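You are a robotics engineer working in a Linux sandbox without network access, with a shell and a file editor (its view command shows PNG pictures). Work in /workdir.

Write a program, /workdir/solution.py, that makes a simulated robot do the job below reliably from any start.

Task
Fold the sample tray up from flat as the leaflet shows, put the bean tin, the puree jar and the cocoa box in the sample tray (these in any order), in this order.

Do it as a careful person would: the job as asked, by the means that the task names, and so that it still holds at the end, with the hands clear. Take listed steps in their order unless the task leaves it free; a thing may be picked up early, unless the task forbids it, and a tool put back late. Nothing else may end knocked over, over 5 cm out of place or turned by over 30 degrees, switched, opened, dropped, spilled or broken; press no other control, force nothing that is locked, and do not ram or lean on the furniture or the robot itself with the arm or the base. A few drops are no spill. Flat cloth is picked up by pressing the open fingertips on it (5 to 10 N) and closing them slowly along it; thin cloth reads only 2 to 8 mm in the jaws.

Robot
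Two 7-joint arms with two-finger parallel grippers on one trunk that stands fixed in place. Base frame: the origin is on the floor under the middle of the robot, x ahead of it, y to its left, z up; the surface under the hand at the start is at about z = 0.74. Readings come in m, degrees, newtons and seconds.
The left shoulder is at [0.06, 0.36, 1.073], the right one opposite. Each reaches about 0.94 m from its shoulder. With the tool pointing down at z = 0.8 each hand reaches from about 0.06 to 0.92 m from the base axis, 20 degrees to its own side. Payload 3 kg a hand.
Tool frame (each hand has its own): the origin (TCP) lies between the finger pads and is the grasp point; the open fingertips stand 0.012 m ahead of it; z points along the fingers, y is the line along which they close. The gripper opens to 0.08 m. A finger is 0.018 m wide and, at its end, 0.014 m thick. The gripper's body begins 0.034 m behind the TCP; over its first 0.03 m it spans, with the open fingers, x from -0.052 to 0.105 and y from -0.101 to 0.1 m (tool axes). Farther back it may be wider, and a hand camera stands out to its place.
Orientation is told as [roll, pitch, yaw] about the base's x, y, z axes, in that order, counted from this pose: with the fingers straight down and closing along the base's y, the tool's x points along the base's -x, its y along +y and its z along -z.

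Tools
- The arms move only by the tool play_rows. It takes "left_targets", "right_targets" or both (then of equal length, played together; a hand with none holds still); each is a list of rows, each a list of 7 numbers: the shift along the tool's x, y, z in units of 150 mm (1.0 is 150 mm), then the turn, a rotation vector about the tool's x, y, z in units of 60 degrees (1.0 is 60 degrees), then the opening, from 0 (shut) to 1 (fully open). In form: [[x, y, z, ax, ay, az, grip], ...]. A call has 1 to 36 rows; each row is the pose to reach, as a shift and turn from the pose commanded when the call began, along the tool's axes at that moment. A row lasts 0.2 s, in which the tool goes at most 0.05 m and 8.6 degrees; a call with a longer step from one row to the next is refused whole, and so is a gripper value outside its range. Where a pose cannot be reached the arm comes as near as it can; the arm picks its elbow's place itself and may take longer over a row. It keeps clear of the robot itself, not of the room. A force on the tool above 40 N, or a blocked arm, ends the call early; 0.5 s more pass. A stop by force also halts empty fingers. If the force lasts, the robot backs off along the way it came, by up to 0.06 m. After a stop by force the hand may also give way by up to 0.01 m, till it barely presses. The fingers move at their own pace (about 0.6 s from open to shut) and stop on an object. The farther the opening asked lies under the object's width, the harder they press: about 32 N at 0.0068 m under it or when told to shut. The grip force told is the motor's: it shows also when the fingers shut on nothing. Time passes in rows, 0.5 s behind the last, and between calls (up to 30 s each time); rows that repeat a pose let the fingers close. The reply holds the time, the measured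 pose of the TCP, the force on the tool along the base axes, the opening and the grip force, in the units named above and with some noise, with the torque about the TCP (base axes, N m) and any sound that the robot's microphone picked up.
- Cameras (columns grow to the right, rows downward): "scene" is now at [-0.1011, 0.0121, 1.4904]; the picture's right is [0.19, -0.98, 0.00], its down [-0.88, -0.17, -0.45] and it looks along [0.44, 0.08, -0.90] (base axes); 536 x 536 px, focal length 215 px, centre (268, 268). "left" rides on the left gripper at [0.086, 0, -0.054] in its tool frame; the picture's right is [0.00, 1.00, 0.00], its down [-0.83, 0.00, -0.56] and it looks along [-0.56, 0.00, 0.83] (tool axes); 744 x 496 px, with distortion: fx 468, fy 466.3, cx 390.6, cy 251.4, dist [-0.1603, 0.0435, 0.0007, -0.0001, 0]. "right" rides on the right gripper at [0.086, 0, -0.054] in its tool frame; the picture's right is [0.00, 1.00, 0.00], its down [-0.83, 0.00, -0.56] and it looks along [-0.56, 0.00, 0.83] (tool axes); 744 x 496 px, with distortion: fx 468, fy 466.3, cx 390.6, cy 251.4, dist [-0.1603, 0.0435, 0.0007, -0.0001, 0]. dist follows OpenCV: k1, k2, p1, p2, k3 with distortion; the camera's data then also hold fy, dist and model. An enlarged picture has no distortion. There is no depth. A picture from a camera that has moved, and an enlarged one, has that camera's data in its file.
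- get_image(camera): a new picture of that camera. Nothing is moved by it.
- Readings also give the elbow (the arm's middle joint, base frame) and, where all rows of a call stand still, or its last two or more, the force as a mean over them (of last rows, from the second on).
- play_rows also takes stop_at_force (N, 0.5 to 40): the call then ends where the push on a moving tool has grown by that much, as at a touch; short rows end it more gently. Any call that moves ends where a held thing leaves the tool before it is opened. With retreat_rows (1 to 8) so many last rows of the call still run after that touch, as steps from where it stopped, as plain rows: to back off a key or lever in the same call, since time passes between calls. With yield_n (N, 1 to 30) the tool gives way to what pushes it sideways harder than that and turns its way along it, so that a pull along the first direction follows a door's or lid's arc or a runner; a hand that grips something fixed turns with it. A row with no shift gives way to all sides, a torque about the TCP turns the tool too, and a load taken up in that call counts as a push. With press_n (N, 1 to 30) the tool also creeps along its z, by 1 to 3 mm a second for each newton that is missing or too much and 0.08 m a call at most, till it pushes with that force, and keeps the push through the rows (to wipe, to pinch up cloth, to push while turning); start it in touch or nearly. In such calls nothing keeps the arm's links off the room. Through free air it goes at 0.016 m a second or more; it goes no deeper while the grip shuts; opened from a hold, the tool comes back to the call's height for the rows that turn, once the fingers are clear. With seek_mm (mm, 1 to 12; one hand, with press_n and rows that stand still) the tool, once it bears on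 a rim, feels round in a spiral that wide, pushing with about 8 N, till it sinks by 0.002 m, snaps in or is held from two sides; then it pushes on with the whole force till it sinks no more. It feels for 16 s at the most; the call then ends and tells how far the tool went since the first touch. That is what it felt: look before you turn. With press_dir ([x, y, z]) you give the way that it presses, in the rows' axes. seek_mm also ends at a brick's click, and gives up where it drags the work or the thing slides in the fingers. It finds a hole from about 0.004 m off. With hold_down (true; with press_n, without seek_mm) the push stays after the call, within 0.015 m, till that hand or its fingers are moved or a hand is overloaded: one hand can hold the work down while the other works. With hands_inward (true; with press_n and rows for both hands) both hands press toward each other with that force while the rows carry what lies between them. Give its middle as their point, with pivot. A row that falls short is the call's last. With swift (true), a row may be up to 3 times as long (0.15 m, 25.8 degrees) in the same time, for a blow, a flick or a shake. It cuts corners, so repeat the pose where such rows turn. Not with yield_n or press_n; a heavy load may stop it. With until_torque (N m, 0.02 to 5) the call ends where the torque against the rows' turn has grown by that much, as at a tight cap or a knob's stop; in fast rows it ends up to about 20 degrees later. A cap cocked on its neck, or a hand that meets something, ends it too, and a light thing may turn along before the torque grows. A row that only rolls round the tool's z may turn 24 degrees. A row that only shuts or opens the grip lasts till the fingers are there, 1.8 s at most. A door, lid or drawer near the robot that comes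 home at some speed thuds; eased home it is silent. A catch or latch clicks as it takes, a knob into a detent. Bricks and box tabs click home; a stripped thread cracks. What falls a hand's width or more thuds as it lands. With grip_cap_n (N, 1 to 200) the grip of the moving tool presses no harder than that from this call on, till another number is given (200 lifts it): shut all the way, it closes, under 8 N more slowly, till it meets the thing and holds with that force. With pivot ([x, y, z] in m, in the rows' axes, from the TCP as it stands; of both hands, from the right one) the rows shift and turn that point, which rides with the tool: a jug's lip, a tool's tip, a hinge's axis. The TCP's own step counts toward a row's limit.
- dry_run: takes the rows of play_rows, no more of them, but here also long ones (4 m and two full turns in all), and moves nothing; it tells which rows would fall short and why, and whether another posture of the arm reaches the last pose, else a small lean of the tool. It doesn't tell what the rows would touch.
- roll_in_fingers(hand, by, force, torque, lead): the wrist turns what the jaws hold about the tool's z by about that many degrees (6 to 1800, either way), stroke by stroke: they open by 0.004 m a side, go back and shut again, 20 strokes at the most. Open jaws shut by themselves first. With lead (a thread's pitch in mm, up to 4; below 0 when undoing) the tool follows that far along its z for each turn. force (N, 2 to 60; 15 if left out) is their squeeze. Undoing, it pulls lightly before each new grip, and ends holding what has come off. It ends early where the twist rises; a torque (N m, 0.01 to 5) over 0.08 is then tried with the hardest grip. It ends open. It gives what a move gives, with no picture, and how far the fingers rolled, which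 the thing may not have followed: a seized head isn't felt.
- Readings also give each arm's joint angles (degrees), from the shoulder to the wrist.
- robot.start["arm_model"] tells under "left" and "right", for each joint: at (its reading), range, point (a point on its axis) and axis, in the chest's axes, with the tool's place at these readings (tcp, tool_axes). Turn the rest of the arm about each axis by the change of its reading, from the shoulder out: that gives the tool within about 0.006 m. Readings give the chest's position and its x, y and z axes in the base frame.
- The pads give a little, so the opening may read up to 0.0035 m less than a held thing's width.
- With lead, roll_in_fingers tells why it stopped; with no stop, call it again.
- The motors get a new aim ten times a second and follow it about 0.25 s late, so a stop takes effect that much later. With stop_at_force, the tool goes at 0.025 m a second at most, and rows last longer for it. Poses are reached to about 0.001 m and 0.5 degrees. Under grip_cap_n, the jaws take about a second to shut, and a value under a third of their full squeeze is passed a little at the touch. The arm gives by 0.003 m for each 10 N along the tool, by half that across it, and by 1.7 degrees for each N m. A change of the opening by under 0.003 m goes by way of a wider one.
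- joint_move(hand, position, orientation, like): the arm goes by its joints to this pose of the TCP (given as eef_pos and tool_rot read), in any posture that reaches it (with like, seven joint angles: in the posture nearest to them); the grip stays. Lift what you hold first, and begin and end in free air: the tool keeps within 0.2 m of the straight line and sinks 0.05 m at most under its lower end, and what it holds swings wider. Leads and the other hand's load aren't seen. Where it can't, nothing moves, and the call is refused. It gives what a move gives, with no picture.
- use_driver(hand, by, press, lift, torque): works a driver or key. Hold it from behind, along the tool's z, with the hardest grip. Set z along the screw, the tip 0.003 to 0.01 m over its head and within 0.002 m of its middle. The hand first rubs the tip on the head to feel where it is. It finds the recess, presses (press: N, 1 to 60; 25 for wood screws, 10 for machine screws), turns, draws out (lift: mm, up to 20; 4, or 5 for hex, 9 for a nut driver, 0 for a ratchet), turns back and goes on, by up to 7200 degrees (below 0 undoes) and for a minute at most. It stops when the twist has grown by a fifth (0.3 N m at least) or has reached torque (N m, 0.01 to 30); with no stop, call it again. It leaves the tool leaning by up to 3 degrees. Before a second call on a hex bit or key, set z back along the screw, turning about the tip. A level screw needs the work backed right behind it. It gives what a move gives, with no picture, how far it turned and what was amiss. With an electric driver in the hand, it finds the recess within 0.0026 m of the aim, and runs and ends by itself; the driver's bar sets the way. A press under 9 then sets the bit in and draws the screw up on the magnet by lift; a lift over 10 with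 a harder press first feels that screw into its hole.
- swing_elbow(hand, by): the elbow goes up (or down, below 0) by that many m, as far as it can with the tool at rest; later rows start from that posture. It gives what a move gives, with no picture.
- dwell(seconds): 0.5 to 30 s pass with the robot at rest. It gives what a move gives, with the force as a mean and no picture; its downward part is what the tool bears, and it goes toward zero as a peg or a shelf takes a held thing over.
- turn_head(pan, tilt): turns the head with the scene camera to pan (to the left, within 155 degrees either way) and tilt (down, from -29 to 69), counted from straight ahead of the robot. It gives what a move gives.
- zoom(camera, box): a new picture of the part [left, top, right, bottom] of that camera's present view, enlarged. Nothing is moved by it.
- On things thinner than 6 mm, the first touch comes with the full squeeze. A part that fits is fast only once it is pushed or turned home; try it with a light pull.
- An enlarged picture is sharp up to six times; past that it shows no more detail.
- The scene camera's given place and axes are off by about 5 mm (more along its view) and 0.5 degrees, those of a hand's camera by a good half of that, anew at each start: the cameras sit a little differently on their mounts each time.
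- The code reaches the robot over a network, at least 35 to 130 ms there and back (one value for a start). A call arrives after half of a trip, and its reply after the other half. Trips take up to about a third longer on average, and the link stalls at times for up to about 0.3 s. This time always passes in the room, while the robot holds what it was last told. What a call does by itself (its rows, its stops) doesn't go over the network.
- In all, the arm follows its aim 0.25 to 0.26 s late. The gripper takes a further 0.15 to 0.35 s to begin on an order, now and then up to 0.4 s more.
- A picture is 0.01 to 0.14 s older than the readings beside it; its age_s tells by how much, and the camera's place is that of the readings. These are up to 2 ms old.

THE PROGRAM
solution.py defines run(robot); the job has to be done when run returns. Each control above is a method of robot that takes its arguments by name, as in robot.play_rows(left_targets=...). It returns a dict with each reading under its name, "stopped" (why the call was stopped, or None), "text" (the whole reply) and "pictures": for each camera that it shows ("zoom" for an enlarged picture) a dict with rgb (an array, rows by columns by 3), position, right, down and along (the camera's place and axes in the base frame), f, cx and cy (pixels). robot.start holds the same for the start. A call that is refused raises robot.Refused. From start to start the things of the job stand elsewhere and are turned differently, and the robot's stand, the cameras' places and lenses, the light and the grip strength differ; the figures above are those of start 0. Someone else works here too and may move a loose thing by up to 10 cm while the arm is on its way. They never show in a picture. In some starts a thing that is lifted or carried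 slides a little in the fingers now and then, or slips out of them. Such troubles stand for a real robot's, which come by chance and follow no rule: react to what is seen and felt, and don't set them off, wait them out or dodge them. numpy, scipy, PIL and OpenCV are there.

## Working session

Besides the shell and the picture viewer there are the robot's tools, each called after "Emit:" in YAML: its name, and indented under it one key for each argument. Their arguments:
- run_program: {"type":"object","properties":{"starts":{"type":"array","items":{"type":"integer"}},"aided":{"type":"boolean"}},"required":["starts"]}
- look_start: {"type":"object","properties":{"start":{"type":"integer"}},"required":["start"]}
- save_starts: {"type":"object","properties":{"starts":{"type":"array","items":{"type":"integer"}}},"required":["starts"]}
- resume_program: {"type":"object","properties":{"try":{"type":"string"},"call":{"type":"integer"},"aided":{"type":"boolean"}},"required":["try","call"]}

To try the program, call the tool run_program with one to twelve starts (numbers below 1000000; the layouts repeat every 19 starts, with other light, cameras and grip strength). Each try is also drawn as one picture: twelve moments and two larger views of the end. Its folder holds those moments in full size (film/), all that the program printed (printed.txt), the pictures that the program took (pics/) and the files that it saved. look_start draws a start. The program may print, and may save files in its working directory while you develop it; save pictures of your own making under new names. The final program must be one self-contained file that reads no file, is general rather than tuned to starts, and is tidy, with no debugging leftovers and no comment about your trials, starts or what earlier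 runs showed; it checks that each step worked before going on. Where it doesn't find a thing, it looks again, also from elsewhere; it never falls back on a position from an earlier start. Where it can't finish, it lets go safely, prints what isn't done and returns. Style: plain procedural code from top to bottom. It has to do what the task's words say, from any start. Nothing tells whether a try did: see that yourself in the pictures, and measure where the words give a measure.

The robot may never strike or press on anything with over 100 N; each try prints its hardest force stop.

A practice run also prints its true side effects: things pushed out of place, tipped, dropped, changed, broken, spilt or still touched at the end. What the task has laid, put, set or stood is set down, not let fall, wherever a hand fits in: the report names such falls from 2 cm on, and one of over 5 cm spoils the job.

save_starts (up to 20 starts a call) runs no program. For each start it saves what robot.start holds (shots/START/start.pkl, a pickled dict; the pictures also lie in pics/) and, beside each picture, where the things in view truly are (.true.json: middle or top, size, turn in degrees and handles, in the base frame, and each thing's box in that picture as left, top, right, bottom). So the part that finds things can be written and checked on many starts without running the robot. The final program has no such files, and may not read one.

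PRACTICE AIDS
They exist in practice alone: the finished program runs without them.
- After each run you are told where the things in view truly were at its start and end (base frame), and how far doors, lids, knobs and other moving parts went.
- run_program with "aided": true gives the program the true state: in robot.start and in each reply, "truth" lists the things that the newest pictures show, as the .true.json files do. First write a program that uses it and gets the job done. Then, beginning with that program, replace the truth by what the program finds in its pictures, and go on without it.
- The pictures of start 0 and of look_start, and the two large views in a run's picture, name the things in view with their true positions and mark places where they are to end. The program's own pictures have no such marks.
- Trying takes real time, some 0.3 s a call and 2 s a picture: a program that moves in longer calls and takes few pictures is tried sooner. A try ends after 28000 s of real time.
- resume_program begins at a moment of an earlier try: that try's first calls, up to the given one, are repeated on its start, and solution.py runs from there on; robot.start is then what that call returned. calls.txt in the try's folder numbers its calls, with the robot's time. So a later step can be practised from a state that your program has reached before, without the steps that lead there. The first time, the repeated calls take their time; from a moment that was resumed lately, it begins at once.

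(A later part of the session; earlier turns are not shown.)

Emit:
run_program:
  starts: [1000,1001,1002,1003,1004,1005,1006,1007,1008,1009,1010,1011]
  aided: false

```text
start 1000: the program ran to its end; ended at 942 s after 475 calls; force stops 0; side effects: none; picture: runs/065_start1000/film.png
truly, at the start (base frame, m): sample tray middle [0.377, 0.101, 0.741], turned -115.0 degrees; bean tin middle [0.361, 0.552, 0.765], turned -158.0 degrees; sample tray inside top [0.381, 0.099, 0.742], turned -115.0 degrees; puree jar middle [0.581, -0.111, 0.764], turned 69.0 degrees; cocoa box middle [0.552, -0.237, 0.763], turned 139.0 degrees; sample tray left inner wall middle [0.46, 0.278, 0.741], turned to 0.0 degrees (shut 90.0, open 0.0); sample tray left wall top middle [0.447, 0.251, 0.741], turned to 0.0 degrees (shut 90.0, open 0.0); leaflet middle [0.755, 0.02, 0.873], turned -92.0 degrees; sample tray left outer wall middle [0.434, 0.223, 0.741], turned to 0.0 degrees (shut 90.0, open 0.0); sample tray left back ear middle [0.518, 0.182, 0.741], turned to 0.0 degrees (shut 90.0, open 0.0); sample tray right back ear middle [0.405, -0.059, 0.741], turned to 0.0 degrees (shut 90.0, open 0.0); sample tray left front ear middle [0.349, 0.261, 0.741], turned to 0.0 degrees (shut 90.0, open 0.0); sample tray back wall middle [0.463, 0.061, 0.741], turned to 0.0 degrees (shut 90.0, open 0.0); sample tray right outer wall middle [0.32, -0.021, 0.741], turned to 0.0 degrees (shut 90.0, open 0.0); sample tray right wall top middle [0.307, -0.049, 0.741], turned to 0.0 degrees (shut 90.0, open 0.0); sample tray right inner wall middle [0.294, -0.076, 0.741], turned to 0.0 degrees (shut 90.0, open 0.0)
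truly, at the end (base frame, m): sample tray middle [0.416, 0.0, 0.741], turned -90.0 degrees; bean tin middle [0.416, 0.056, 0.767], turned 112.0 degrees; sample tray inside top [0.42, 0.0, 0.742], turned -90.0 degrees; puree jar middle [0.414, -0.061, 0.766], turned 159.0 degrees; cocoa box middle [0.413, 0.0, 0.765], turned 180.0 degrees
truly, parts that move: sample tray left inner wall turns from 90 (shut) to 0 (open) degrees: 0 at the start, 0 to 137.3 on the way, 90.9 at the end; sample tray left wall top turns from 90 (shut) to 0 (open) degrees: 0 at the start, 0 to 89.6 on the way, 88.3 at the end; sample tray left outer wall turns from 90 (shut) to 0 (open) degrees: 0 at the start, -0.1 to 90.5 on the way, 89.5 at the end; sample tray left back ear turns from 90 (shut) to 0 (open) degrees: 0 at the start, -23.4 to 146.6 on the way, 89.6 at the end; sample tray right back ear turns from 90 (shut) to 0 (open) degrees: 0 at the start, -23.4 to 146.1 on the way, 89.6 at the end; sample tray left front ear turns from 90 (shut) to 0 (open) degrees: 0 at the start, -25.2 to 148.6 on the way, 89.5 at the end; sample tray back wall turns from 90 (shut) to 0 (open) degrees: 0 at the start, 0 to 147.5 on the way, 86.7 at the end; sample tray right outer wall turns from 90 (shut) to 0 (open) degrees: 0 at the start, 0 to 90.5 on the way, 89.5 at the end
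The tray is folded, and all three things stand in it.

start 1001: the program ran to its end; ended at 1054 s after 515 calls; force stops 0; side effects: none; picture: runs/065_start1001/film.png
truly, at the start (base frame, m): sample tray middle [0.695, 0.114, 0.741], turned -122.0 degrees; bean tin middle [0.614, 0.408, 0.765], turned 163.0 degrees; sample tray inside top [0.699, 0.112, 0.742], turned -122.0 degrees; puree jar middle [0.714, -0.269, 0.764], turned 4.0 degrees; cocoa box middle [0.623, -0.42, 0.763], turned 169.0 degrees; sample tray right inner wall middle [0.591, -0.052, 0.741], turned to 0.0 degrees (shut 90.0, open 0.0); sample tray right wall top middle [0.607, -0.027, 0.741], turned to 0.0 degrees (shut 90.0, open 0.0); sample tray right outer wall middle [0.624, 0.0, 0.741], turned to 0.0 degrees (shut 90.0, open 0.0); sample tray right back ear middle [0.704, -0.048, 0.741], turned to 0.0 degrees (shut 90.0, open 0.0); sample tray front wall middle [0.615, 0.164, 0.741], turned to 0.0 degrees (shut 90.0, open 0.0); sample tray right front ear middle [0.546, 0.05, 0.741], turned to 0.0 degrees (shut 90.0, open 0.0); sample tray left front ear middle [0.687, 0.276, 0.741], turned to 0.0 degrees (shut 90.0, open 0.0); sample tray left outer wall middle [0.766, 0.228, 0.741], turned to 0.0 degrees (shut 90.0, open 0.0)
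truly, at the end (base frame, m): sample tray middle [0.553, 0.002, 0.741], turned -90.0 degrees; bean tin middle [0.553, 0.054, 0.767], turned 72.0 degrees; sample tray inside top [0.557, 0.002, 0.742], turned -90.0 degrees; puree jar middle [0.553, -0.065, 0.766], turned 94.0 degrees; cocoa box middle [0.553, -0.001, 0.765], turned 179.0 degrees
truly, parts that move: sample tray right inner wall turns from 90 (shut) to 0 (open) degrees: 0 at the start, 0 to 136.3 on the way, 92.7 at the end; sample tray right wall top turns from 90 (shut) to 0 (open) degrees: 0 at the start, -0.3 to 88.2 on the way, 86.6 at the end; sample tray right outer wall turns from 90 (shut) to 0 (open) degrees: 0 at the start, 0 to 90.6 on the way, 89.5 at the end; sample tray right back ear turns from 90 (shut) to 0 (open) degrees: 0 at the start, -21.8 to 143.5 on the way, 89.6 at the end; sample tray front wall turns from 90 (shut) to 0 (open) degrees: 0 at the start, 0 to 146.5 on the way, 86 at the end; sample tray right front ear turns from 90 (shut) to 0 (open) degrees: 0 at the start, -20.6 to 149.3 on the way, 89.5 at the end; sample tray left front ear turns from 90 (shut) to 0 (open) degrees: 0 at the start, -20.6 to 151.8 on the way, 89.5 at the end; sample tray left outer wall turns from 90 (shut) to 0 (open) degrees: 0 at the start, -0.1 to 90.5 on the way, 89.5 at the end
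Trying to lock the left end wall: the end wall is not folded between the fingers.
The tray is folded, and all three things stand in it.

start 1002: the program ran to its end; ended at 1474 s after 757 calls; force stops 6, the hardest at 40 N; side effects: none; picture: runs/065_start1002/film.png
truly, at the start (base frame, m): sample tray middle [0.44, -0.135, 0.741], turned -118.0 degrees; bean tin middle [0.483, 0.3, 0.765], turned -62.0 degrees; sample tray inside top [0.444, -0.137, 0.742], turned -118.0 degrees; puree jar middle [0.641, -0.202, 0.764], turned -48.0 degrees; cocoa box middle [0.633, -0.317, 0.763], turned -119.0 degrees; sample tray right back ear middle [0.461, -0.296, 0.741], turned to 0.0 degrees (shut 90.0, open 0.0); sample tray left inner wall middle [0.532, 0.038, 0.741], turned to 0.0 degrees (shut 90.0, open 0.0); sample tray left wall top middle [0.517, 0.011, 0.741], turned to 0.0 degrees (shut 90.0, open 0.0); sample tray left front ear middle [0.42, 0.025, 0.741], turned to 0.0 degrees (shut 90.0, open 0.0); sample tray left outer wall middle [0.503, -0.017, 0.741], turned to 0.0 degrees (shut 90.0, open 0.0); sample tray back wall middle [0.524, -0.18, 0.741], turned to 0.0 degrees (shut 90.0, open 0.0); sample tray right outer wall middle [0.378, -0.254, 0.741], turned to 0.0 degrees (shut 90.0, open 0.0); sample tray right inner wall middle [0.349, -0.309, 0.741], turned to 0.0 degrees (shut 90.0, open 0.0); sample tray left back ear middle [0.585, -0.061, 0.741], turned to 0.0 degrees (shut 90.0, open 0.0); sample tray front wall middle [0.357, -0.091, 0.741], turned to 0.0 degrees (shut 90.0, open 0.0); sample tray right front ear middle [0.296, -0.21, 0.741], turned to 0.0 degrees (shut 90.0, open 0.0)
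truly, at the end (base frame, m): sample tray middle [0.435, -0.002, 0.741], turned -89.0 degrees; bean tin middle [0.429, 0.051, 0.767], turned -151.0 degrees; sample tray inside top [0.439, -0.002, 0.742], turned -89.0 degrees; puree jar middle [0.435, -0.059, 0.766], turned 44.0 degrees; cocoa box middle [0.433, -0.001, 0.765], turned -179.0 degrees
truly, parts that move: sample tray right back ear turns from 90 (shut) to 0 (open) degrees: 0 at the start, -14.9 to 148 on the way, 89.5 at the end; sample tray left inner wall turns from 90 (shut) to 0 (open) degrees: 0 at the start, 0 to 134.3 on the way, 92.4 at the end; sample tray left wall top turns from 90 (shut) to 0 (open) degrees: 0 at the start, -0.2 to 88.1 on the way, 86.8 at the end; sample tray left front ear turns from 90 (shut) to 0 (open) degrees: 0 at the start, -12 to 148.1 on the way, 89.5 at the end; sample tray left outer wall turns from 90 (shut) to 0 (open) degrees: 0 at the start, 0 to 90.5 on the way, 89.5 at the end; sample tray back wall turns from 90 (shut) to 0 (open) degrees: 0 at the start, 0 to 145.2 on the way, 84.6 at the end; sample tray right outer wall turns from 90 (shut) to 0 (open) degrees: 0 at the start, 0 to 90.6 on the way, 89.5 at the end; sample tray right inner wall turns from 90 (shut) to 0 (open) degrees: 0 at the start, -0.1 to 126.8 on the way, 92.6 at the end
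Moving the blank: stopped in row 12 (right hand): the force on the tool passed its limit at 40 N (the readings are from after the stop); the commanded pose is now the measured one.
Moving the blank: stopped in row 12 (right hand): the force on the tool passed its limit at 40 N (the readings are from after the stop); the commanded pose is now the measured one.
Moving the blank: stopped in row 3 (right hand): the force on the tool passed its limit at 40 N (the readings are from after the stop); the commanded pose is now the measured one.
Moving the blank: stopped in row 3 (right hand): the force on the tool passed its limit at 40 N (the readings are from after the stop); the commanded pose is now the measured one.
Trying to raise the near long wall: stopped in row 3 (right hand): the force on the tool passed its limit at 40 N (the readings are from after the stop); the commanded pose is now the measured one.
Trying to raise the near long wall: stopped in row 3 (right hand): the force on the tool passed its limit at 40 N (the readings are from after the stop); the commanded pose is now the measured one.
The tray is folded, and all three things stand in it.

start 1003: the program ran to its end; ended at 888 s after 432 calls; force stops 0; side effects: none; picture: runs/065_start1003/film.png
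truly, at the start (base frame, m): sample tray middle [0.69, -0.022, 0.741], turned -87.0 degrees; bean tin middle [0.536, 0.259, 0.765], turned 103.0 degrees; sample tray inside top [0.694, -0.022, 0.742], turned -87.0 degrees; puree jar middle [0.6, -0.26, 0.764], turned -75.0 degrees; cocoa box middle [0.755, -0.298, 0.763], turned -19.0 degrees; sample tray left inner wall middle [0.68, 0.173, 0.741], turned to 0.0 degrees (shut 90.0, open 0.0); sample tray left wall top middle [0.682, 0.143, 0.741], turned to 0.0 degrees (shut 90.0, open 0.0); sample tray left outer wall middle [0.683, 0.112, 0.741], turned to 0.0 degrees (shut 90.0, open 0.0); sample tray left front ear middle [0.59, 0.105, 0.741], turned to 0.0 degrees (shut 90.0, open 0.0); sample tray right front ear middle [0.605, -0.16, 0.741], turned to 0.0 degrees (shut 90.0, open 0.0); sample tray left back ear middle [0.776, 0.115, 0.741], turned to 0.0 degrees (shut 90.0, open 0.0); sample tray right inner wall middle [0.701, -0.218, 0.741], turned to 0.0 degrees (shut 90.0, open 0.0); sample tray right wall top middle [0.699, -0.187, 0.741], turned to 0.0 degrees (shut 90.0, open 0.0); sample tray right outer wall middle [0.697, -0.157, 0.741], turned to 0.0 degrees (shut 90.0, open 0.0); sample tray front wall middle [0.596, -0.027, 0.741], turned to 0.0 degrees (shut 90.0, open 0.0); sample tray back wall middle [0.785, -0.017, 0.741], turned to 0.0 degrees (shut 90.0, open 0.0)
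truly, at the end (base frame, m): sample tray middle [0.621, -0.004, 0.741], turned -89.0 degrees; bean tin middle [0.62, 0.052, 0.767], turned 9.0 degrees; sample tray inside top [0.625, -0.004, 0.742], turned -89.0 degrees; puree jar middle [0.618, -0.058, 0.766], turned 16.0 degrees; cocoa box middle [0.62, -0.005, 0.765], turned -3.0 degrees
truly, parts that move: sample tray left inner wall turns from 90 (shut) to 0 (open) degrees: 0 at the start, 0 to 135.5 on the way, 92.4 at the end; sample tray left wall top turns from 90 (shut) to 0 (open) degrees: 0 at the start, 0 to 88.2 on the way, 86.9 at the end; sample tray left outer wall turns from 90 (shut) to 0 (open) degrees: 0 at the start, -0.1 to 90.5 on the way, 89.5 at the end; sample tray left front ear turns from 90 (shut) to 0 (open) degrees: 0 at the start, -22.1 to 150.2 on the way, 89.5 at the end; sample tray right front ear turns from 90 (shut) to 0 (open) degrees: 0 at the start, -22.1 to 151.8 on the way, 89.5 at the end; sample tray left back ear turns from 90 (shut) to 0 (open) degrees: 0 at the start, -23.1 to 144.2 on the way, 89.5 at the end; sample tray right inner wall turns from 90 (shut) to 0 (open) degrees: 0 at the start, 0 to 136.2 on the way, 92.4 at the end; sample tray right wall top turns from 90 (shut) to 0 (open) degrees: 0 at the start, 0 to 88.4 on the way, 86.9 at the end
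The tray is folded, and all three things stand in it.

start 1004: the program ran to its end; ended at 1049 s after 527 calls; force stops 1, the hardest at 40 N; side effects: none; picture: runs/065_start1004/film.png
truly, at the start (base frame, m): sample tray middle [0.379, 0.025, 0.741], turned -118.0 degrees; bean tin middle [0.603, 0.456, 0.765], turned -162.0 degrees; sample tray inside top [0.382, 0.023, 0.742], turned -118.0 degrees; puree jar middle [0.376, -0.235, 0.764], turned -19.0 degrees; cocoa box middle [0.467, -0.286, 0.763], turned 123.0 degrees; sample tray left inner wall middle [0.471, 0.197, 0.741], turned to 0.0 degrees (shut 90.0, open 0.0); sample tray left wall top middle [0.457, 0.171, 0.741], turned to 0.0 degrees (shut 90.0, open 0.0); leaflet middle [0.706, 0.098, 0.873], turned -102.0 degrees; sample tray left outer wall middle [0.442, 0.144, 0.741], turned to 0.0 degrees (shut 90.0, open 0.0); sample tray left back ear middle [0.524, 0.098, 0.741], turned to 0.0 degrees (shut 90.0, open 0.0); sample tray left front ear middle [0.36, 0.186, 0.741], turned to 0.0 degrees (shut 90.0, open 0.0); sample tray back wall middle [0.462, -0.02, 0.741], turned to 0.0 degrees (shut 90.0, open 0.0); sample tray right back ear middle [0.398, -0.136, 0.741], turned to 0.0 degrees (shut 90.0, open 0.0); sample tray front wall middle [0.295, 0.07, 0.741], turned to 0.0 degrees (shut 90.0, open 0.0); espresso cup middle [0.81, 0.41, 0.768], turned -10.0 degrees; sample tray right inner wall middle [0.286, -0.147, 0.741], turned to 0.0 degrees (shut 90.0, open 0.0)
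truly, at the end (base frame, m): sample tray middle [0.342, -0.003, 0.741], turned -90.0 degrees; bean tin middle [0.339, 0.054, 0.767], turned 108.0 degrees; sample tray inside top [0.346, -0.003, 0.742], turned -90.0 degrees; puree jar middle [0.34, -0.06, 0.766], turned 71.0 degrees; cocoa box middle [0.335, 0.004, 0.765], turned 180.0 degrees
truly, parts that move: sample tray left inner wall turns from 90 (shut) to 0 (open) degrees: 0 at the start, 0 to 136 on the way, 91.8 at the end; sample tray left wall top turns from 90 (shut) to 0 (open) degrees: 0 at the start, -1 to 88.7 on the way, 87.5 at the end; sample tray left outer wall turns from 90 (shut) to 0 (open) degrees: 0 at the start, -0.1 to 90.5 on the way, 89.5 at the end; sample tray left back ear turns from 90 (shut) to 0 (open) degrees: 0 at the start, -27.1 to 142.6 on the way, 89.6 at the end; sample tray left front ear turns from 90 (shut) to 0 (open) degrees: 0 at the start, -13.8 to 149.3 on the way, 89.5 at the end; sample tray back wall turns from 90 (shut) to 0 (open) degrees: 0 at the start, 0 to 148.8 on the way, 87.3 at the end; sample tray right back ear turns from 90 (shut) to 0 (open) degrees: 0 at the start, -27.1 to 141 on the way, 89.6 at the end; sample tray front wall turns from 90 (shut) to 0 (open) degrees: 0 at the start, 0 to 144.6 on the way, 85.1 at the end
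Trying to lock the left end wall: the end wall is not folded between the fingers.
The tray is folded, and all three things stand in it.

start 1005: the program ran to its end; ended at 861 s after 441 calls; force stops 1, the hardest at 40 N; side effects: none; picture: runs/065_start1005/film.png
truly, at the start (base frame, m): sample tray middle [0.371, -0.018, 0.741], turned -73.0 degrees; bean tin middle [0.483, 0.367, 0.765], turned -99.0 degrees; sample tray inside top [0.374, -0.017, 0.742], turned -73.0 degrees; puree jar middle [0.37, -0.446, 0.764], turned -91.0 degrees; cocoa box middle [0.625, -0.191, 0.763], turned -2.0 degrees; sample tray left back ear middle [0.421, 0.136, 0.741], turned to 0.0 degrees (shut 90.0, open 0.0); sample tray back wall middle [0.461, 0.009, 0.741], turned to 0.0 degrees (shut 90.0, open 0.0); sample tray right inner wall middle [0.428, -0.205, 0.741], turned to 0.0 degrees (shut 90.0, open 0.0); sample tray left wall top middle [0.322, 0.14, 0.741], turned to 0.0 degrees (shut 90.0, open 0.0); sample tray left outer wall middle [0.331, 0.11, 0.741], turned to 0.0 degrees (shut 90.0, open 0.0); sample tray left inner wall middle [0.313, 0.169, 0.741], turned to 0.0 degrees (shut 90.0, open 0.0); sample tray right wall top middle [0.419, -0.176, 0.741], turned to 0.0 degrees (shut 90.0, open 0.0); sample tray right outer wall middle [0.41, -0.147, 0.741], turned to 0.0 degrees (shut 90.0, open 0.0); sample tray right back ear middle [0.498, -0.118, 0.741], turned to 0.0 degrees (shut 90.0, open 0.0); sample tray right front ear middle [0.321, -0.173, 0.741], turned to 0.0 degrees (shut 90.0, open 0.0); leaflet middle [0.797, -0.031, 0.873], turned -92.0 degrees
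truly, at the end (base frame, m): sample tray middle [0.436, 0.0, 0.741], turned -90.0 degrees; bean tin middle [0.437, 0.061, 0.767], turned 171.0 degrees; sample tray inside top [0.44, 0.0, 0.742], turned -90.0 degrees; puree jar middle [0.435, -0.059, 0.766], turned -2.0 degrees; cocoa box middle [0.438, 0.002, 0.765], turned 0.0 degrees
truly, parts that move: sample tray left back ear turns from 90 (shut) to 0 (open) degrees: 0 at the start, -22.2 to 149.7 on the way, 89.6 at the end; sample tray back wall turns from 90 (shut) to 0 (open) degrees: 0 at the start, 0 to 147.1 on the way, 86.7 at the end; sample tray right inner wall turns from 90 (shut) to 0 (open) degrees: 0 at the start, 0 to 137.4 on the way, 91.5 at the end; sample tray left wall top turns from 90 (shut) to 0 (open) degrees: 0 at the start, 0 to 88.9 on the way, 87.6 at the end; sample tray left outer wall turns from 90 (shut) to 0 (open) degrees: 0 at the start, 0 to 90.6 on the way, 89.5 at the end; sample tray left inner wall turns from 90 (shut) to 0 (open) degrees: 0 at the start, 0 to 136.1 on the way, 91.6 at the end; sample tray right wall top turns from 90 (shut) to 0 (open) degrees: 0 at the start, 0 to 89.2 on the way, 87.7 at the end; sample tray right outer wall turns from 90 (shut) to 0 (open) degrees: 0 at the start, 0 to 90.6 on the way, 89.5 at the end
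The tray is folded, and all three things stand in it.

start 1006: the program ran to its end; ended at 1038 s after 532 calls; force stops 3, the hardest at 40 N; side effects: none; picture: runs/065_start1006/film.png
truly, at the start (base frame, m): sample tray middle [0.468, 0.157, 0.741], turned -108.0 degrees; bean tin middle [0.628, 0.451, 0.765], turned 137.0 degrees; sample tray inside top [0.472, 0.156, 0.742], turned -108.0 degrees; puree jar middle [0.543, -0.155, 0.764], turned -148.0 degrees; cocoa box middle [0.58, -0.276, 0.763], turned 145.0 degrees; sample tray left inner wall middle [0.53, 0.343, 0.741], turned to 0.0 degrees (shut 90.0, open 0.0); sample tray left wall top middle [0.52, 0.314, 0.741], turned to 0.0 degrees (shut 90.0, open 0.0); sample tray left outer wall middle [0.511, 0.285, 0.741], turned to 0.0 degrees (shut 90.0, open 0.0); sample tray left front ear middle [0.422, 0.312, 0.741], turned to 0.0 degrees (shut 90.0, open 0.0); sample tray left back ear middle [0.598, 0.254, 0.741], turned to 0.0 degrees (shut 90.0, open 0.0); sample tray right back ear middle [0.515, 0.002, 0.741], turned to 0.0 degrees (shut 90.0, open 0.0); sample tray right inner wall middle [0.407, -0.029, 0.741], turned to 0.0 degrees (shut 90.0, open 0.0); sample tray front wall middle [0.378, 0.187, 0.741], turned to 0.0 degrees (shut 90.0, open 0.0); sample tray right wall top middle [0.416, 0.0, 0.741], turned to 0.0 degrees (shut 90.0, open 0.0); sample tray right outer wall middle [0.426, 0.029, 0.741], turned to 0.0 degrees (shut 90.0, open 0.0); sample tray back wall middle [0.558, 0.127, 0.741], turned to 0.0 degrees (shut 90.0, open 0.0)
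truly, at the end (base frame, m): sample tray middle [0.481, 0.003, 0.741], turned -89.0 degrees; bean tin middle [0.486, 0.061, 0.767], turned 47.0 degrees; sample tray inside top [0.485, 0.003, 0.742], turned -89.0 degrees; puree jar middle [0.487, -0.062, 0.766], turned -62.0 degrees; cocoa box middle [0.485, 0.0, 0.765], turned -180.0 degrees
truly, parts that move: sample tray left inner wall turns from 90 (shut) to 0 (open) degrees: 0 at the start, 0 to 136.9 on the way, 91.1 at the end; sample tray left wall top turns from 90 (shut) to 0 (open) degrees: 0 at the start, 0 to 89.4 on the way, 88.2 at the end; sample tray left outer wall turns from 90 (shut) to 0 (open) degrees: 0 at the start, -0.1 to 90.6 on the way, 89.5 at the end; sample tray left front ear turns from 90 (shut) to 0 (open) degrees: 0 at the start, -17.8 to 144.5 on the way, 89.6 at the end; sample tray left back ear turns from 90 (shut) to 0 (open) degrees: 0 at the start, -24.4 to 152.6 on the way, 89.6 at the end; sample tray right back ear turns from 90 (shut) to 0 (open) degrees: 0 at the start, -24.4 to 151.4 on the way, 89.6 at the end; sample tray right inner wall turns from 90 (shut) to 0 (open) degrees: 0 at the start, -0.1 to 136.9 on the way, 92.7 at the end; sample tray front wall turns from 90 (shut) to 0 (open) degrees: 0 at the start, 0 to 145.6 on the way, 87 at the end
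Trying to raise the near long wall: stopped in row 2 (right hand): the force on the tool passed its limit at 40 N (the readings are from after the stop); the commanded pose is now the measured one.
Trying to raise the near long wall: stopped in row 1 (right hand): the force on the tool passed its limit at 40 N (the readings are from after the stop); the commanded pose is now the measured one.
Trying to raise the near long wall: stopped in row 1 (right hand): the force on the tool passed its limit at 40 N (the readings are from after the stop); the commanded pose is now the measured one.
The tray is folded, and all three things stand in it.

start 1007: the program ran to its end; ended at 735 s after 354 calls; force stops 0; side effects: none; picture: runs/065_start1007/film.png
truly, at the start (base frame, m): sample tray middle [0.496, 0.041, 0.741], turned 84.0 degrees; bean tin middle [0.476, 0.354, 0.765], turned 27.0 degrees; sample tray inside top [0.492, 0.041, 0.742], turned 84.0 degrees; puree jar middle [0.576, -0.257, 0.764], turned 158.0 degrees; cocoa box middle [0.36, -0.274, 0.763], turned -75.0 degrees; sample tray left inner wall middle [0.474, -0.154, 0.741], turned to 0.0 degrees (shut 90.0, open 0.0); sample tray left wall top middle [0.478, -0.123, 0.741], turned to 0.0 degrees (shut 90.0, open 0.0); sample tray right front ear middle [0.603, 0.163, 0.741], turned to 0.0 degrees (shut 90.0, open 0.0); sample tray left front ear middle [0.574, -0.101, 0.741], turned to 0.0 degrees (shut 90.0, open 0.0); sample tray left outer wall middle [0.481, -0.093, 0.741], turned to 0.0 degrees (shut 90.0, open 0.0); leaflet middle [0.806, 0.039, 0.873], turned -94.0 degrees; sample tray right inner wall middle [0.517, 0.235, 0.741], turned to 0.0 degrees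 (shut 90.0, open 0.0); sample tray right wall top middle [0.514, 0.205, 0.741], turned to 0.0 degrees (shut 90.0, open 0.0); sample tray right outer wall middle [0.51, 0.175, 0.741], turned to 0.0 degrees (shut 90.0, open 0.0); sample tray left back ear middle [0.389, -0.081, 0.741], turned to 0.0 degrees (shut 90.0, open 0.0); sample tray front wall middle [0.59, 0.031, 0.741], turned to 0.0 degrees (shut 90.0, open 0.0)
truly, at the end (base frame, m): sample tray middle [0.411, -0.001, 0.741], turned 90.0 degrees; bean tin middle [0.472, 0.42, 0.765], turned 27.0 degrees; sample tray inside top [0.407, -0.001, 0.742], turned 90.0 degrees; puree jar middle [0.556, -0.32, 0.764], turned 158.0 degrees; cocoa box middle [0.36, -0.274, 0.763], turned -75.0 degrees
truly, parts that move: sample tray left inner wall turns from 90 (shut) to 0 (open) degrees: 0 at the start, 0 to 0.1 on the way, 0 at the end; sample tray left wall top turns from 90 (shut) to 0 (open) degrees: 0 at the start, -0.1 to 0.3 on the way, -0.1 at the end; sample tray right front ear turns from 90 (shut) to 0 (open) degrees: 0 at the start, 0 to 0 on the way, 0 at the end; sample tray left front ear turns from 90 (shut) to 0 (open) degrees: 0 at the start, 0 to 0 on the way, -0 at the end; sample tray left outer wall turns from 90 (shut) to 0 (open) degrees: 0 at the start, 0 to 0 on the way, 0 at the end; sample tray right inner wall turns from 90 (shut) to 0 (open) degrees: 0 at the start, 0 to 0 on the way, -0 at the end; sample tray right wall top turns from 90 (shut) to 0 (open) degrees: 0 at the start, 0 to 0.7 on the way, 0.7 at the end; sample tray right outer wall turns from 90 (shut) to 0 (open) degrees: 0 at the start, -0.1 to 0 on the way, 0 at the end
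Could not raise the far long wall.
Not done: folding the tray, packing the cocoa box, packing the bean tin, packing the puree jar.

start 1008: the program ran to its end; ended at 1096 s after 502 calls; force stops 0; side effects: none; picture: runs/065_start1008/film.png
truly, at the start (base frame, m): sample tray middle [0.519, 0.003, 0.741], turned -58.0 degrees; bean tin middle [0.496, 0.425, 0.765], turned 161.0 degrees; sample tray inside top [0.522, 0.005, 0.742], turned -58.0 degrees; puree jar middle [0.513, -0.305, 0.764], turned 155.0 degrees; cocoa box middle [0.407, -0.384, 0.763], turned -166.0 degrees; sample tray right inner wall middle [0.623, -0.163, 0.741], turned to 0.0 degrees (shut 90.0, open 0.0); sample tray right front ear middle [0.511, -0.159, 0.741], turned to 0.0 degrees (shut 90.0, open 0.0); sample tray right wall top middle [0.607, -0.137, 0.741], turned to 0.0 degrees (shut 90.0, open 0.0); sample tray right outer wall middle [0.59, -0.111, 0.741], turned to 0.0 degrees (shut 90.0, open 0.0); sample tray right back ear middle [0.668, -0.061, 0.741], turned to 0.0 degrees (shut 90.0, open 0.0); sample tray left back ear middle [0.527, 0.165, 0.741], turned to 0.0 degrees (shut 90.0, open 0.0); leaflet middle [0.795, -0.048, 0.873], turned -95.0 degrees; sample tray back wall middle [0.599, 0.053, 0.741], turned to 0.0 degrees (shut 90.0, open 0.0); sample tray front wall middle [0.439, -0.048, 0.741], turned to 0.0 degrees (shut 90.0, open 0.0); sample tray left outer wall middle [0.448, 0.117, 0.741], turned to 0.0 degrees (shut 90.0, open 0.0); sample tray left wall top middle [0.431, 0.143, 0.741], turned to 0.0 degrees (shut 90.0, open 0.0)
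truly, at the end (base frame, m): sample tray middle [0.434, 0.0, 0.741], turned -90.0 degrees; bean tin middle [0.496, 0.425, 0.765], turned 161.0 degrees; sample tray inside top [0.438, 0.0, 0.742], turned -90.0 degrees; puree jar middle [0.513, -0.305, 0.764], turned 155.0 degrees; cocoa box middle [0.359, -0.45, 0.763], turned -165.0 degrees
truly, parts that move: sample tray right inner wall turns from 90 (shut) to 0 (open) degrees: 0 at the start, 0 to 0 on the way, -0 at the end; sample tray right front ear turns from 90 (shut) to 0 (open) degrees: 0 at the start, -26.3 to 148.4 on the way, 88.5 at the end; sample tray right wall top turns from 90 (shut) to 0 (open) degrees: 0 at the start, 0 to 0.7 on the way, 0 at the end; sample tray right outer wall turns from 90 (shut) to 0 (open) degrees: 0 at the start, 0 to 0 on the way, 0 at the end; sample tray right back ear turns from 90 (shut) to 0 (open) degrees: 0 at the start, -25.4 to 157.9 on the way, 94.4 at the end; sample tray left back ear turns from 90 (shut) to 0 (open) degrees: 0 at the start, -25.4 to 0 on the way, -11.2 at the end; sample tray back wall turns from 90 (shut) to 0 (open) degrees: 0 at the start, 0 to 148.2 on the way, 88.6 at the end; sample tray front wall turns from 90 (shut) to 0 (open) degrees: 0 at the start, 0 to 148.5 on the way, 88.5 at the end
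Could not fold the right ears.
Not done: folding the tray, packing the cocoa box, packing the bean tin, packing the puree jar.

start 1009: the program ran to its end; ended at 1032 s after 534 calls; force stops 0; side effects: none; picture: runs/065_start1009/film.png
truly, at the start (base frame, m): sample tray middle [0.616, -0.098, 0.741], turned -103.0 degrees; bean tin middle [0.512, 0.259, 0.765], turned -135.0 degrees; sample tray inside top [0.62, -0.099, 0.742], turned -103.0 degrees; puree jar middle [0.523, -0.283, 0.766], turned -74.0 degrees; cocoa box middle [0.763, -0.35, 0.763], turned 106.0 degrees; sample tray left front ear middle [0.555, 0.052, 0.741], turned to 0.0 degrees (shut 90.0, open 0.0); sample tray right inner wall middle [0.573, -0.289, 0.741], turned to 0.0 degrees (shut 90.0, open 0.0); sample tray right wall top middle [0.58, -0.259, 0.741], turned to 0.0 degrees (shut 90.0, open 0.0); sample tray front wall middle [0.524, -0.077, 0.741], turned to 0.0 degrees (shut 90.0, open 0.0); sample tray right outer wall middle [0.587, -0.229, 0.741], turned to -0.0 degrees (shut 90.0, open 0.0); sample tray left outer wall middle [0.646, 0.033, 0.741], turned to 0.0 degrees (shut 90.0, open 0.0); sample tray left wall top middle [0.653, 0.063, 0.741], turned to -0.0 degrees (shut 90.0, open 0.0); sample tray right back ear middle [0.678, -0.248, 0.741], turned to 0.0 degrees (shut 90.0, open 0.0); sample tray left inner wall middle [0.659, 0.093, 0.741], turned to -0.0 degrees (shut 90.0, open 0.0); sample tray right front ear middle [0.497, -0.207, 0.741], turned to 0.0 degrees (shut 90.0, open 0.0); sample tray left back ear middle [0.736, 0.011, 0.741], turned to 0.0 degrees (shut 90.0, open 0.0)
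truly, at the end (base frame, m): sample tray middle [0.552, -0.002, 0.741], turned -89.0 degrees; bean tin middle [0.551, 0.055, 0.767], turned 137.0 degrees; sample tray inside top [0.556, -0.002, 0.742], turned -89.0 degrees; puree jar middle [0.557, -0.067, 0.766], turned 17.0 degrees; cocoa box middle [0.555, -0.008, 0.765], turned -179.0 degrees
truly, parts that move: sample tray left front ear turns from 90 (shut) to 0 (open) degrees: 0 at the start, -27.1 to 145.7 on the way, 89.6 at the end; sample tray right inner wall turns from 90 (shut) to 0 (open) degrees: 0 at the start, 0 to 136.1 on the way, 92.5 at the end; sample tray right wall top turns from 90 (shut) to 0 (open) degrees: 0 at the start, 0 to 88.3 on the way, 86.8 at the end; sample tray front wall turns from 90 (shut) to 0 (open) degrees: 0 at the start, 0 to 148.7 on the way, 87.1 at the end; sample tray right outer wall turns from 90 (shut) to 0 (open) degrees: -0 at the start, -0 to 90.6 on the way, 89.5 at the end; sample tray left outer wall turns from 90 (shut) to 0 (open) degrees: 0 at the start, -0.1 to 90.6 on the way, 89.5 at the end; sample tray left wall top turns from 90 (shut) to 0 (open) degrees: -0 at the start, -0.3 to 88.4 on the way, 87.1 at the end; sample tray right back ear turns from 90 (shut) to 0 (open) degrees: 0 at the start, -22.6 to 147 on the way, 89.6 at the end
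The tray is folded, and all three things stand in it.

start 1010: the program ran to its end; ended at 1070 s after 519 calls; force stops 3, the hardest at 40 N; side effects: none; picture: runs/065_start1010/film.png
truly, at the start (base frame, m): sample tray middle [0.467, -0.231, 0.741], turned -80.0 degrees; bean tin middle [0.348, 0.465, 0.765], turned 31.0 degrees; sample tray inside top [0.471, -0.23, 0.742], turned -80.0 degrees; puree jar middle [0.303, -0.216, 0.764], turned -17.0 degrees; cocoa box middle [0.517, 0.074, 0.763], turned -54.0 degrees; sample tray back wall middle [0.56, -0.214, 0.741], turned to 0.0 degrees (shut 90.0, open 0.0); leaflet middle [0.798, 0.002, 0.873], turned -93.0 degrees; sample tray right outer wall middle [0.491, -0.363, 0.741], turned to 0.0 degrees (shut 90.0, open 0.0); sample tray right back ear middle [0.582, -0.345, 0.741], turned to 0.0 degrees (shut 90.0, open 0.0); sample tray front wall middle [0.374, -0.248, 0.741], turned to 0.0 degrees (shut 90.0, open 0.0); sample tray right wall top middle [0.496, -0.393, 0.741], turned to 0.0 degrees (shut 90.0, open 0.0); sample tray left outer wall middle [0.442, -0.099, 0.741], turned to 0.0 degrees (shut 90.0, open 0.0); sample tray right front ear middle [0.399, -0.378, 0.741], turned to 0.0 degrees (shut 90.0, open 0.0); sample tray left back ear middle [0.534, -0.083, 0.741], turned to 0.0 degrees (shut 90.0, open 0.0); sample tray right inner wall middle [0.502, -0.423, 0.741], turned to 0.0 degrees (shut 90.0, open 0.0); sample tray left wall top middle [0.437, -0.068, 0.741], turned to 0.0 degrees (shut 90.0, open 0.0)
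truly, at the end (base frame, m): sample tray middle [0.437, 0.004, 0.741], turned -89.0 degrees; bean tin middle [0.435, 0.062, 0.767], turned -58.0 degrees; sample tray inside top [0.441, 0.004, 0.742], turned -89.0 degrees; puree jar middle [0.439, -0.055, 0.766], turned 74.0 degrees; cocoa box middle [0.437, 0.007, 0.765], turned -179.0 degrees
truly, parts that move: sample tray back wall turns from 90 (shut) to 0 (open) degrees: 0 at the start, 0 to 147.6 on the way, 87.2 at the end; sample tray right outer wall turns from 90 (shut) to 0 (open) degrees: 0 at the start, 0 to 90.6 on the way, 89.5 at the end; sample tray right back ear turns from 90 (shut) to 0 (open) degrees: 0 at the start, -23.7 to 148.3 on the way, 89.6 at the end; sample tray front wall turns from 90 (shut) to 0 (open) degrees: 0 at the start, 0 to 147.4 on the way, 85.9 at the end; sample tray right wall top turns from 90 (shut) to 0 (open) degrees: 0 at the start, 0 to 88.6 on the way, 87.1 at the end; sample tray left outer wall turns from 90 (shut) to 0 (open) degrees: 0 at the start, 0 to 90.6 on the way, 89.5 at the end; sample tray right front ear turns from 90 (shut) to 0 (open) degrees: 0 at the start, -23.1 to 148.5 on the way, 89.5 at the end; sample tray left back ear turns from 90 (shut) to 0 (open) degrees: 0 at the start, -23.7 to 143.1 on the way, 89.6 at the end
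Moving the blank: stopped in row 9 (right hand): the force on the tool passed its limit at 40 N (the readings are from after the stop); the commanded pose is now the measured one.
Trying to lock the right end wall: stopped in row 3 (right hand): the force on the tool passed its limit at 40 N (the readings are from after the stop); the commanded pose is now the measured one.
The tray is folded, and all three things stand in it.

start 1011: the program ran to its end; ended at 861 s after 440 calls; force stops 0; side effects: none; picture: runs/065_start1011/film.png
truly, at the start (base frame, m): sample tray middle [0.573, 0.027, 0.741], turned 134.0 degrees; bean tin middle [0.477, 0.397, 0.765], turned -74.0 degrees; sample tray inside top [0.57, 0.024, 0.742], turned 134.0 degrees; puree jar middle [0.669, -0.321, 0.764], turned 1.0 degrees; cocoa box middle [0.602, -0.24, 0.763], turned -51.0 degrees; sample tray right front ear middle [0.547, 0.187, 0.741], turned to 0.0 degrees (shut 90.0, open 0.0); sample tray right wall top middle [0.457, 0.145, 0.741], turned to 0.0 degrees (shut 90.0, open 0.0); sample tray right outer wall middle [0.479, 0.123, 0.741], turned to 0.0 degrees (shut 90.0, open 0.0); sample tray right inner wall middle [0.436, 0.167, 0.741], turned to 0.0 degrees (shut 90.0, open 0.0); sample tray left back ear middle [0.598, -0.133, 0.741], turned to 0.0 degrees (shut 90.0, open 0.0); sample tray front wall middle [0.64, 0.093, 0.741], turned to 0.0 degrees (shut 90.0, open 0.0); sample tray right back ear middle [0.413, 0.057, 0.741], turned to 0.0 degrees (shut 90.0, open 0.0); sample tray left inner wall middle [0.709, -0.114, 0.741], turned to 0.0 degrees (shut 90.0, open 0.0); sample tray left wall top middle [0.688, -0.092, 0.741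], turned to 0.0 degrees (shut 90.0, open 0.0); sample tray left outer wall middle [0.666, -0.07, 0.741], turned to 0.0 degrees (shut 90.0, open 0.0); sample tray back wall middle [0.505, -0.039, 0.741], turned to 0.0 degrees (shut 90.0, open 0.0)
truly, at the end (base frame, m): sample tray middle [0.57, -0.002, 0.741], turned 92.0 degrees; bean tin middle [0.567, 0.057, 0.767], turned -162.0 degrees; sample tray inside top [0.566, -0.002, 0.742], turned 92.0 degrees; puree jar middle [0.572, -0.059, 0.766], turned 100.0 degrees; cocoa box middle [0.573, -0.002, 0.765], turned 1.0 degrees
truly, parts that move: sample tray right front ear turns from 90 (shut) to 0 (open) degrees: 0 at the start, -19.3 to 148.9 on the way, 89.5 at the end; sample tray right wall top turns from 90 (shut) to 0 (open) degrees: 0 at the start, 0 to 88.3 on the way, 87.1 at the end; sample tray right outer wall turns from 90 (shut) to 0 (open) degrees: 0 at the start, -0.1 to 90.5 on the way, 89.5 at the end; sample tray right inner wall turns from 90 (shut) to 0 (open) degrees: 0 at the start, 0 to 134.9 on the way, 92.2 at the end; sample tray left back ear turns from 90 (shut) to 0 (open) degrees: 0 at the start, -19.5 to 145.6 on the way, 89.5 at the end; sample tray front wall turns from 90 (shut) to 0 (open) degrees: 0 at the start, 0 to 146.1 on the way, 85.3 at the end; sample tray right back ear turns from 90 (shut) to 0 (open) degrees: 0 at the start, -19.5 to 147.7 on the way, 89.5 at the end; sample tray left inner wall turns from 90 (shut) to 0 (open) degrees: 0 at the start, 0 to 133.4 on the way, 92.6 at the end
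The tray is folded, and all three things stand in it.
```

```bash
cd /workdir; md5sum solution.py; for r in 065_start1007 065_start1008; do echo $r; ls runs/$r; cat runs/$r/printed.txt; ls runs/$r/pics | grep png | tr '\n' ' '; echo; wc -l runs/$r/calls.txt; done; head -c 1500 runs/065_start1007/calls.txt; cat dev/mont.py; cat dev/wrap.py
```

```text
f896e3429ee99e2b534a20b1174dbec9  solution.py
065_start1007
calls.txt
film
film.png
pics
printed.txt
solution.py
Could not raise the far long wall.
Not done: folding the tray, packing the cocoa box, packing the bean tin, packing the puree jar.
000_left.png 000_right.png 000_scene.png 005_scene.png 006_zoom.png 007_zoom.png 008_zoom.png 009_scene.png 010_zoom.png 011_zoom.png 012_zoom.png 016_left.png 028_scene.png 029_zoom.png 030_zoom.png 031_zoom.png 035_right.png 048_scene.png 049_zoom.png 050_zoom.png 051_zoom.png 077_scene.png 078_zoom.png 079_zoom.png 080_zoom.png 081_scene.png 082_zoom.png 083_zoom.png 084_zoom.png 089_left.png 094_scene.png 095_zoom.png 096_zoom.png 097_zoom.png 098_scene.png 099_zoom.png 100_zoom.png 101_zoom.png 106_left.png 153_left.png 157_scene.png 158_zoom.png 159_zoom.png 160_zoom.png 163_left.png 175_scene.png 176_zoom.png 177_zoom.png 178_zoom.png 181_left.png 196_left.png 201_scene.png 202_zoom.png 203_zoom.png 204_zoom.png 208_left.png 222_left.png 225_scene.png 226_zoom.png 227_zoom.png 228_zoom.png 231_left.png 247_left.png 250_scene.png 251_zoom.png 252_zoom.png 253_zoom.png 256_left.png 271_left.png 275_scene.png 276_zoom.png 277_zoom.png 278_zoom.png 282_left.png 296_left.png 299_scene.png 300_zoom.png 301_zoom.png 302_zoom.png 306_left.png 321_left.png 324_scene.png 325_zoom.png 326_zoom.png 327_zoom.png 331_left.png 344_left.png 347_scene.png 348_zoom.png 349_zoom.png 350_zoom.png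 354_left.png 369_left.png 372_scene.png 373_zoom.png 374_zoom.png 375_zoom.png 379_left.png 393_left.png 
354 runs/065_start1007/calls.txt
065_start1008
calls.txt
film
film.png
pics
printed.txt
solution.py
Could not fold the right ears.
Not done: folding the tray, packing the cocoa box, packing the bean tin, packing the puree jar.
000_left.png 000_right.png 000_scene.png 005_scene.png 006_zoom.png 007_zoom.png 008_zoom.png 009_scene.png 010_zoom.png 011_zoom.png 012_zoom.png 016_right.png 028_scene.png 029_zoom.png 030_zoom.png 031_zoom.png 064_scene.png 065_zoom.png 066_zoom.png 067_zoom.png 086_scene.png 087_zoom.png 088_zoom.png 089_zoom.png 090_scene.png 091_zoom.png 092_zoom.png 093_zoom.png 098_left.png 101_scene.png 102_zoom.png 103_zoom.png 104_zoom.png 105_scene.png 106_zoom.png 107_zoom.png 108_zoom.png 113_left.png 156_left.png 161_scene.png 162_zoom.png 163_zoom.png 164_zoom.png 168_left.png 212_left.png 216_scene.png 217_zoom.png 218_zoom.png 219_zoom.png 223_left.png 234_scene.png 235_zoom.png 236_zoom.png 237_zoom.png 241_left.png 276_left.png 279_scene.png 280_zoom.png 281_zoom.png 282_zoom.png 286_left.png 297_scene.png 298_zoom.png 299_zoom.png 300_zoom.png 301_scene.png 302_zoom.png 303_zoom.png 304_zoom.png 308_left.png 332_left.png 335_scene.png 336_zoom.png 337_zoom.png 338_zoom.png 341_left.png 364_left.png 368_scene.png 369_zoom.png 370_zoom.png 371_zoom.png 375_left.png 391_left.png 394_scene.png 395_zoom.png 396_zoom.png 397_zoom.png 400_left.png 416_left.png 419_scene.png 420_zoom.png 421_zoom.png 422_zoom.png 425_left.png 442_left.png 445_scene.png 446_zoom.png 447_zoom.png 448_zoom.png 451_left.png 468_left.png 471_scene.png 472_zoom.png 473_zoom.png 474_zoom.png 477_left.png 494_left.png 498_scene.png 499_zoom.png 500_zoom.png 501_zoom.png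 504_left.png 521_left.png 524_scene.png 525_zoom.png 526_zoom.png 527_zoom.png 530_left.png 548_left.png 
502 runs/065_start1008/calls.txt
1 3.0 s play_rows
2 4.3 s play_rows
3 5.5 s turn_head
4 5.5 s get_image
5 6.0 s zoom
6 6.1 s zoom
7 6.2 s zoom
8 7.2 s get_image
9 7.4 s zoom
10 7.5 s zoom
11 7.6 s zoom
12 10.9 s play_rows
13 12.3 s play_rows
14 12.4 s get_image
15 14.0 s play_rows
16 17.0 s play_rows
17 20.6 s play_rows
18 22.3 s play_rows
19 24.9 s play_rows
20 27.1 s play_rows
21 28.7 s play_rows
22 30.6 s play_rows
23 32.0 s play_rows
24 32.1 s get_image
25 32.3 s zoom
26 32.4 s zoom
27 32.5 s zoom
28 36.4 s play_rows
29 37.8 s play_rows
30 37.8 s get_image
31 39.2 s play_rows
32 42.2 s play_rows
33 46.6 s play_rows
34 48.4 s play_rows
35 51.1 s play_rows
36 53.2 s play_rows
37 54.8 s play_rows
38 57.4 s play_rows
39 58.7 s play_rows
40 58.8 s get_image
41 59.0 s zoom
42 59.1 s zoom
43 59.2 s zoom
44 63.8 s play_rows
45 65.6 s play_rows
46 68.0 s play_rows
47 69.8 s play_rows
48 71.2 s play_rows
49 72.5 s play_rows
50 73.7 s play_rows
51 76.8 s play_rows
52 80.0 s play_rows
53 83.2 s play_rows
54 86.3 s play_rows
55 89.5 s play_rows
56 92.7 s play_rows
57 95.8 s play_rows
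58 99.0 s play_rows
59 100.2 s play_rows
60 103.8 s play_rows
61 105.1 s play_rows
62 105.2 s get_image
63 105.4 s zoom
64 105.5 s zoom
65 105.5 s zoom
66 106.6 s get_image
67 106.8 s zoom
68 106.9 s zoom
69 107.0 s zoom
70 111.6 s play_rows
71 113.0 s play_rows
72 113.9 s play_rows
73 114.0 s get_image
74 117.9 s play_rows
75 119.2 s play_rows
76 120.2 s play_rows
77 120.3 s get_image
78 120.8 s zoom
79 120.9 s zoom
80 121.0 s zoom
81 import sys,glob,os
from PIL import Image,ImageDraw
run=sys.argv[1]
if run=='last': run=sorted(glob.glob('/workdir/runs/*'))[-1]
else: run=glob.glob(f'/workdir/runs/{run}*')[0]
pat=sys.argv[2] if len(sys.argv)>2 else 'zoom'
w=int(sys.argv[3]) if len(sys.argv)>3 else 400
cols=int(sys.argv[4]) if len(sys.argv)>4 else 4
lo=int(sys.argv[5]) if len(sys.argv)>5 else 1
hi=int(sys.argv[6]) if len(sys.argv)>6 else 9999
fs=[f for f in sorted(glob.glob(run+'/pics/*.png')) if any(p in os.path.basename(f) for p in pat.split(',')) and lo<=int(os.path.basename(f).split('_')[0])<=hi]
ims=[Image.open(f) for f in fs]
ims=[i.resize((w,int(w*i.height/i.width)),Image.LANCZOS) for i in ims]
h=max(i.height for i in ims)
W=Image.new('RGB',(w*min(cols,len(ims)),h*((len(ims)+cols-1)//cols)))
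for k,(f,i) in enumerate(zip(fs,ims)):
    ImageDraw.Draw(i).text((3,3),os.path.basename(f)[:-4],fill=(255,255,0)); W.paste(i,(w*(k%cols),h*(k//cols)))
W.save('/tmp/a.png');print(run,len(ims),W.size)


# ---- dev wrapper
import sys as _sys, pickle as _pk, traceback as _tb, time as _time
_T0=_time.strftime('%H:%M:%S');_LOG=open('log.txt','w');_S={'n':0,'T':{},'bot':None}
def _log(*a): print(' '.join(str(np.round(x,1).tolist() if isinstance(x,(np.ndarray,float)) else x) for x in a).replace(', ',' '),file=_LOG,flush=True)
class _Proxy:
    def __init__(s,r): s._r=r;s.start=r.start;s.Refused=r.Refused
    def __getattr__(s,name):
        def f(**k):
            fr=_sys._getframe(1);st=[]
            while fr and fr.f_code.co_name!='run':
                if 'bot' in fr.f_locals:_S['bot']=fr.f_locals['bot']
                st.append(fr.f_code.co_name);fr=fr.f_back
            b=_S['bot'];r=getattr(s._r,name)(**k);_S['n']+=1;m=[f"#{_S['n']}",'<'.join([x for x in st if x not in('play','look','w')][:2])]
            t=r.get('truth')
            if t:
                for x in (t['things'] if isinstance(t,dict) else t):_S['T'][x['name']]=x
            if name in('play_rows','dwell'):
                o=SimpleNamespace(reading=r,tray=b.tray)
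                for h in SIDES:
                    if h+'_targets' in k or name=='dwell':m+=[h[0],to_frame(b.tray,measured(o,h)[0]),'F',force(o,h),'g%.1f'%finger_gap(o,h)]
                m+=[l.replace('the force on the tool','F').replace('(the readings are from after the stop); the commanded pose is now the measured one','').split('; the commanded pose now')[0][:200] for l in r['text'].split('\n') if not l.startswith(('t:','left_','right_','chest','head','left joints','right joints','stops so far'))]
                m.append('t%.0f'%r['t'])
                m.append('j%.0f,%.0f'%(r['left_joint angles'][2],r['right_joint angles'][2]))
            elif name in('swing_elbow','joint_move'):m+=[name,k['hand'],np.array(r[k['hand']+'_joint angles']),r['stopped']]
            else:m+=[name,k.get('camera','')]
            _log(*m);return r
        return f
def _true():
    T=_S['T']
    if 'sample tray' not in T:return ''
    t=T['sample tray'];sh=lambda n:''.join(w[0] for w in n.split()[2:])
    return 'TRUE '+str([round(t['centre'][0]*1e3),round(t['centre'][1]*1e3),t['yaw']%180-90])+' '+' '.join(f"{sh(n)}={t['now']:.0f}" for n,t in sorted(T.items()) if abs(t.get('now',0))>1.5)
def _after(name,fn):
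    g=globals()[name]
    def w(*a,**k):
        try:r=g(*a,**k)
        except Exception as e:_log('RAISE',name,e);raise
        fn(r,*a);return r
    globals()[name]=w
def _err(n,f):
    t=_S['T'].get(n)
    return n.split()[1]+' '+('NONE' if f is None else str(np.round(f).astype(int).tolist())+('' if not t else ' e%.0f,%.0f'%(f[0]-t['centre'][0]*1e3,f[1]-t['centre'][1]*1e3)+(',%.0f'%wrap(f[2]-t['yaw']+90,180) if n=='cocoa box' else '')+(' TILT%.0f'%t['tilt'] if t['tilt']>3 else '')))
def _save(b): _pk.dump({k:v for k,v in vars(b).items() if k not in('robot','reading','table')}|{'table':b.table and {k:(np.packbits(v>0) if k in('top','bare') else v) for k,v in vars(b.table).items()}},open(f"state{_S['n']}.pkl",'wb'))
_after('survey',lambda r,b:(_log('SURVEY',_S['n'],b.tray,*[_err(n,f) for n,f in b.things.items()],'edge',b.table.edge,float(b.table.depth))))
_after('inspect',lambda r,b,*a:(_log('INSPECT',_S['n'],b.tray,[round(float(b.folds[k])) for k in b.loose],_true()),_save(b)))
_after('grasp',lambda r,b,n,h,*a:_log('GRASP',_S['n'],_err(n,b.things[n]),h,'yaw',float(b.aim[h][3]),'gap',finger_gap(b,h)))
for _n in('slide','drag','crease_long_wall','roll_end','press_tabs','move_thing'):_after(_n,lambda r,*a,_n=_n:_log('DONE',_n,_S['n'],r))
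_after('look_inside',lambda r,b:_log('INSIDE',*[_err(n,f) for n,f in b.packed.items()]))
_print=print
def print(*a,**k):
    if 'file' in k:_print(*a,**k)
    else:_log('SAY',_S['n'],*a)
_run=run
def run(robot):
    try:
        (globals().get('main') or _run)(_Proxy(robot))
    except Exception:_log('CRASH',_tb.format_exc())
    _log('END',_S['n'],'cpu',_time.process_time(),'wall',_time.strftime('%H:%M:%S'),'from',_T0)
def _resume(robot,st):
    b=SimpleNamespace(**{'missed':{},'slipped':set(),'last_dropped':None,'head_error':np.zeros(2),**st});b.robot=robot;b.reading=robot.start if 'left_eef_pos' in robot.start else None
    b.aim={h:(np.insert(a,5,0) if len(a)==6 else a) for h,a in b.aim.items()}
    t=dict(b.table)
    for k in('top','bare'):t[k]=np.unpackbits(t[k])[:len(PLAN_XS)*len(PLAN_YS)].reshape(len(PLAN_XS),-1)
    b.table=SimpleNamespace(**t);_S['bot']=b
    return b
```

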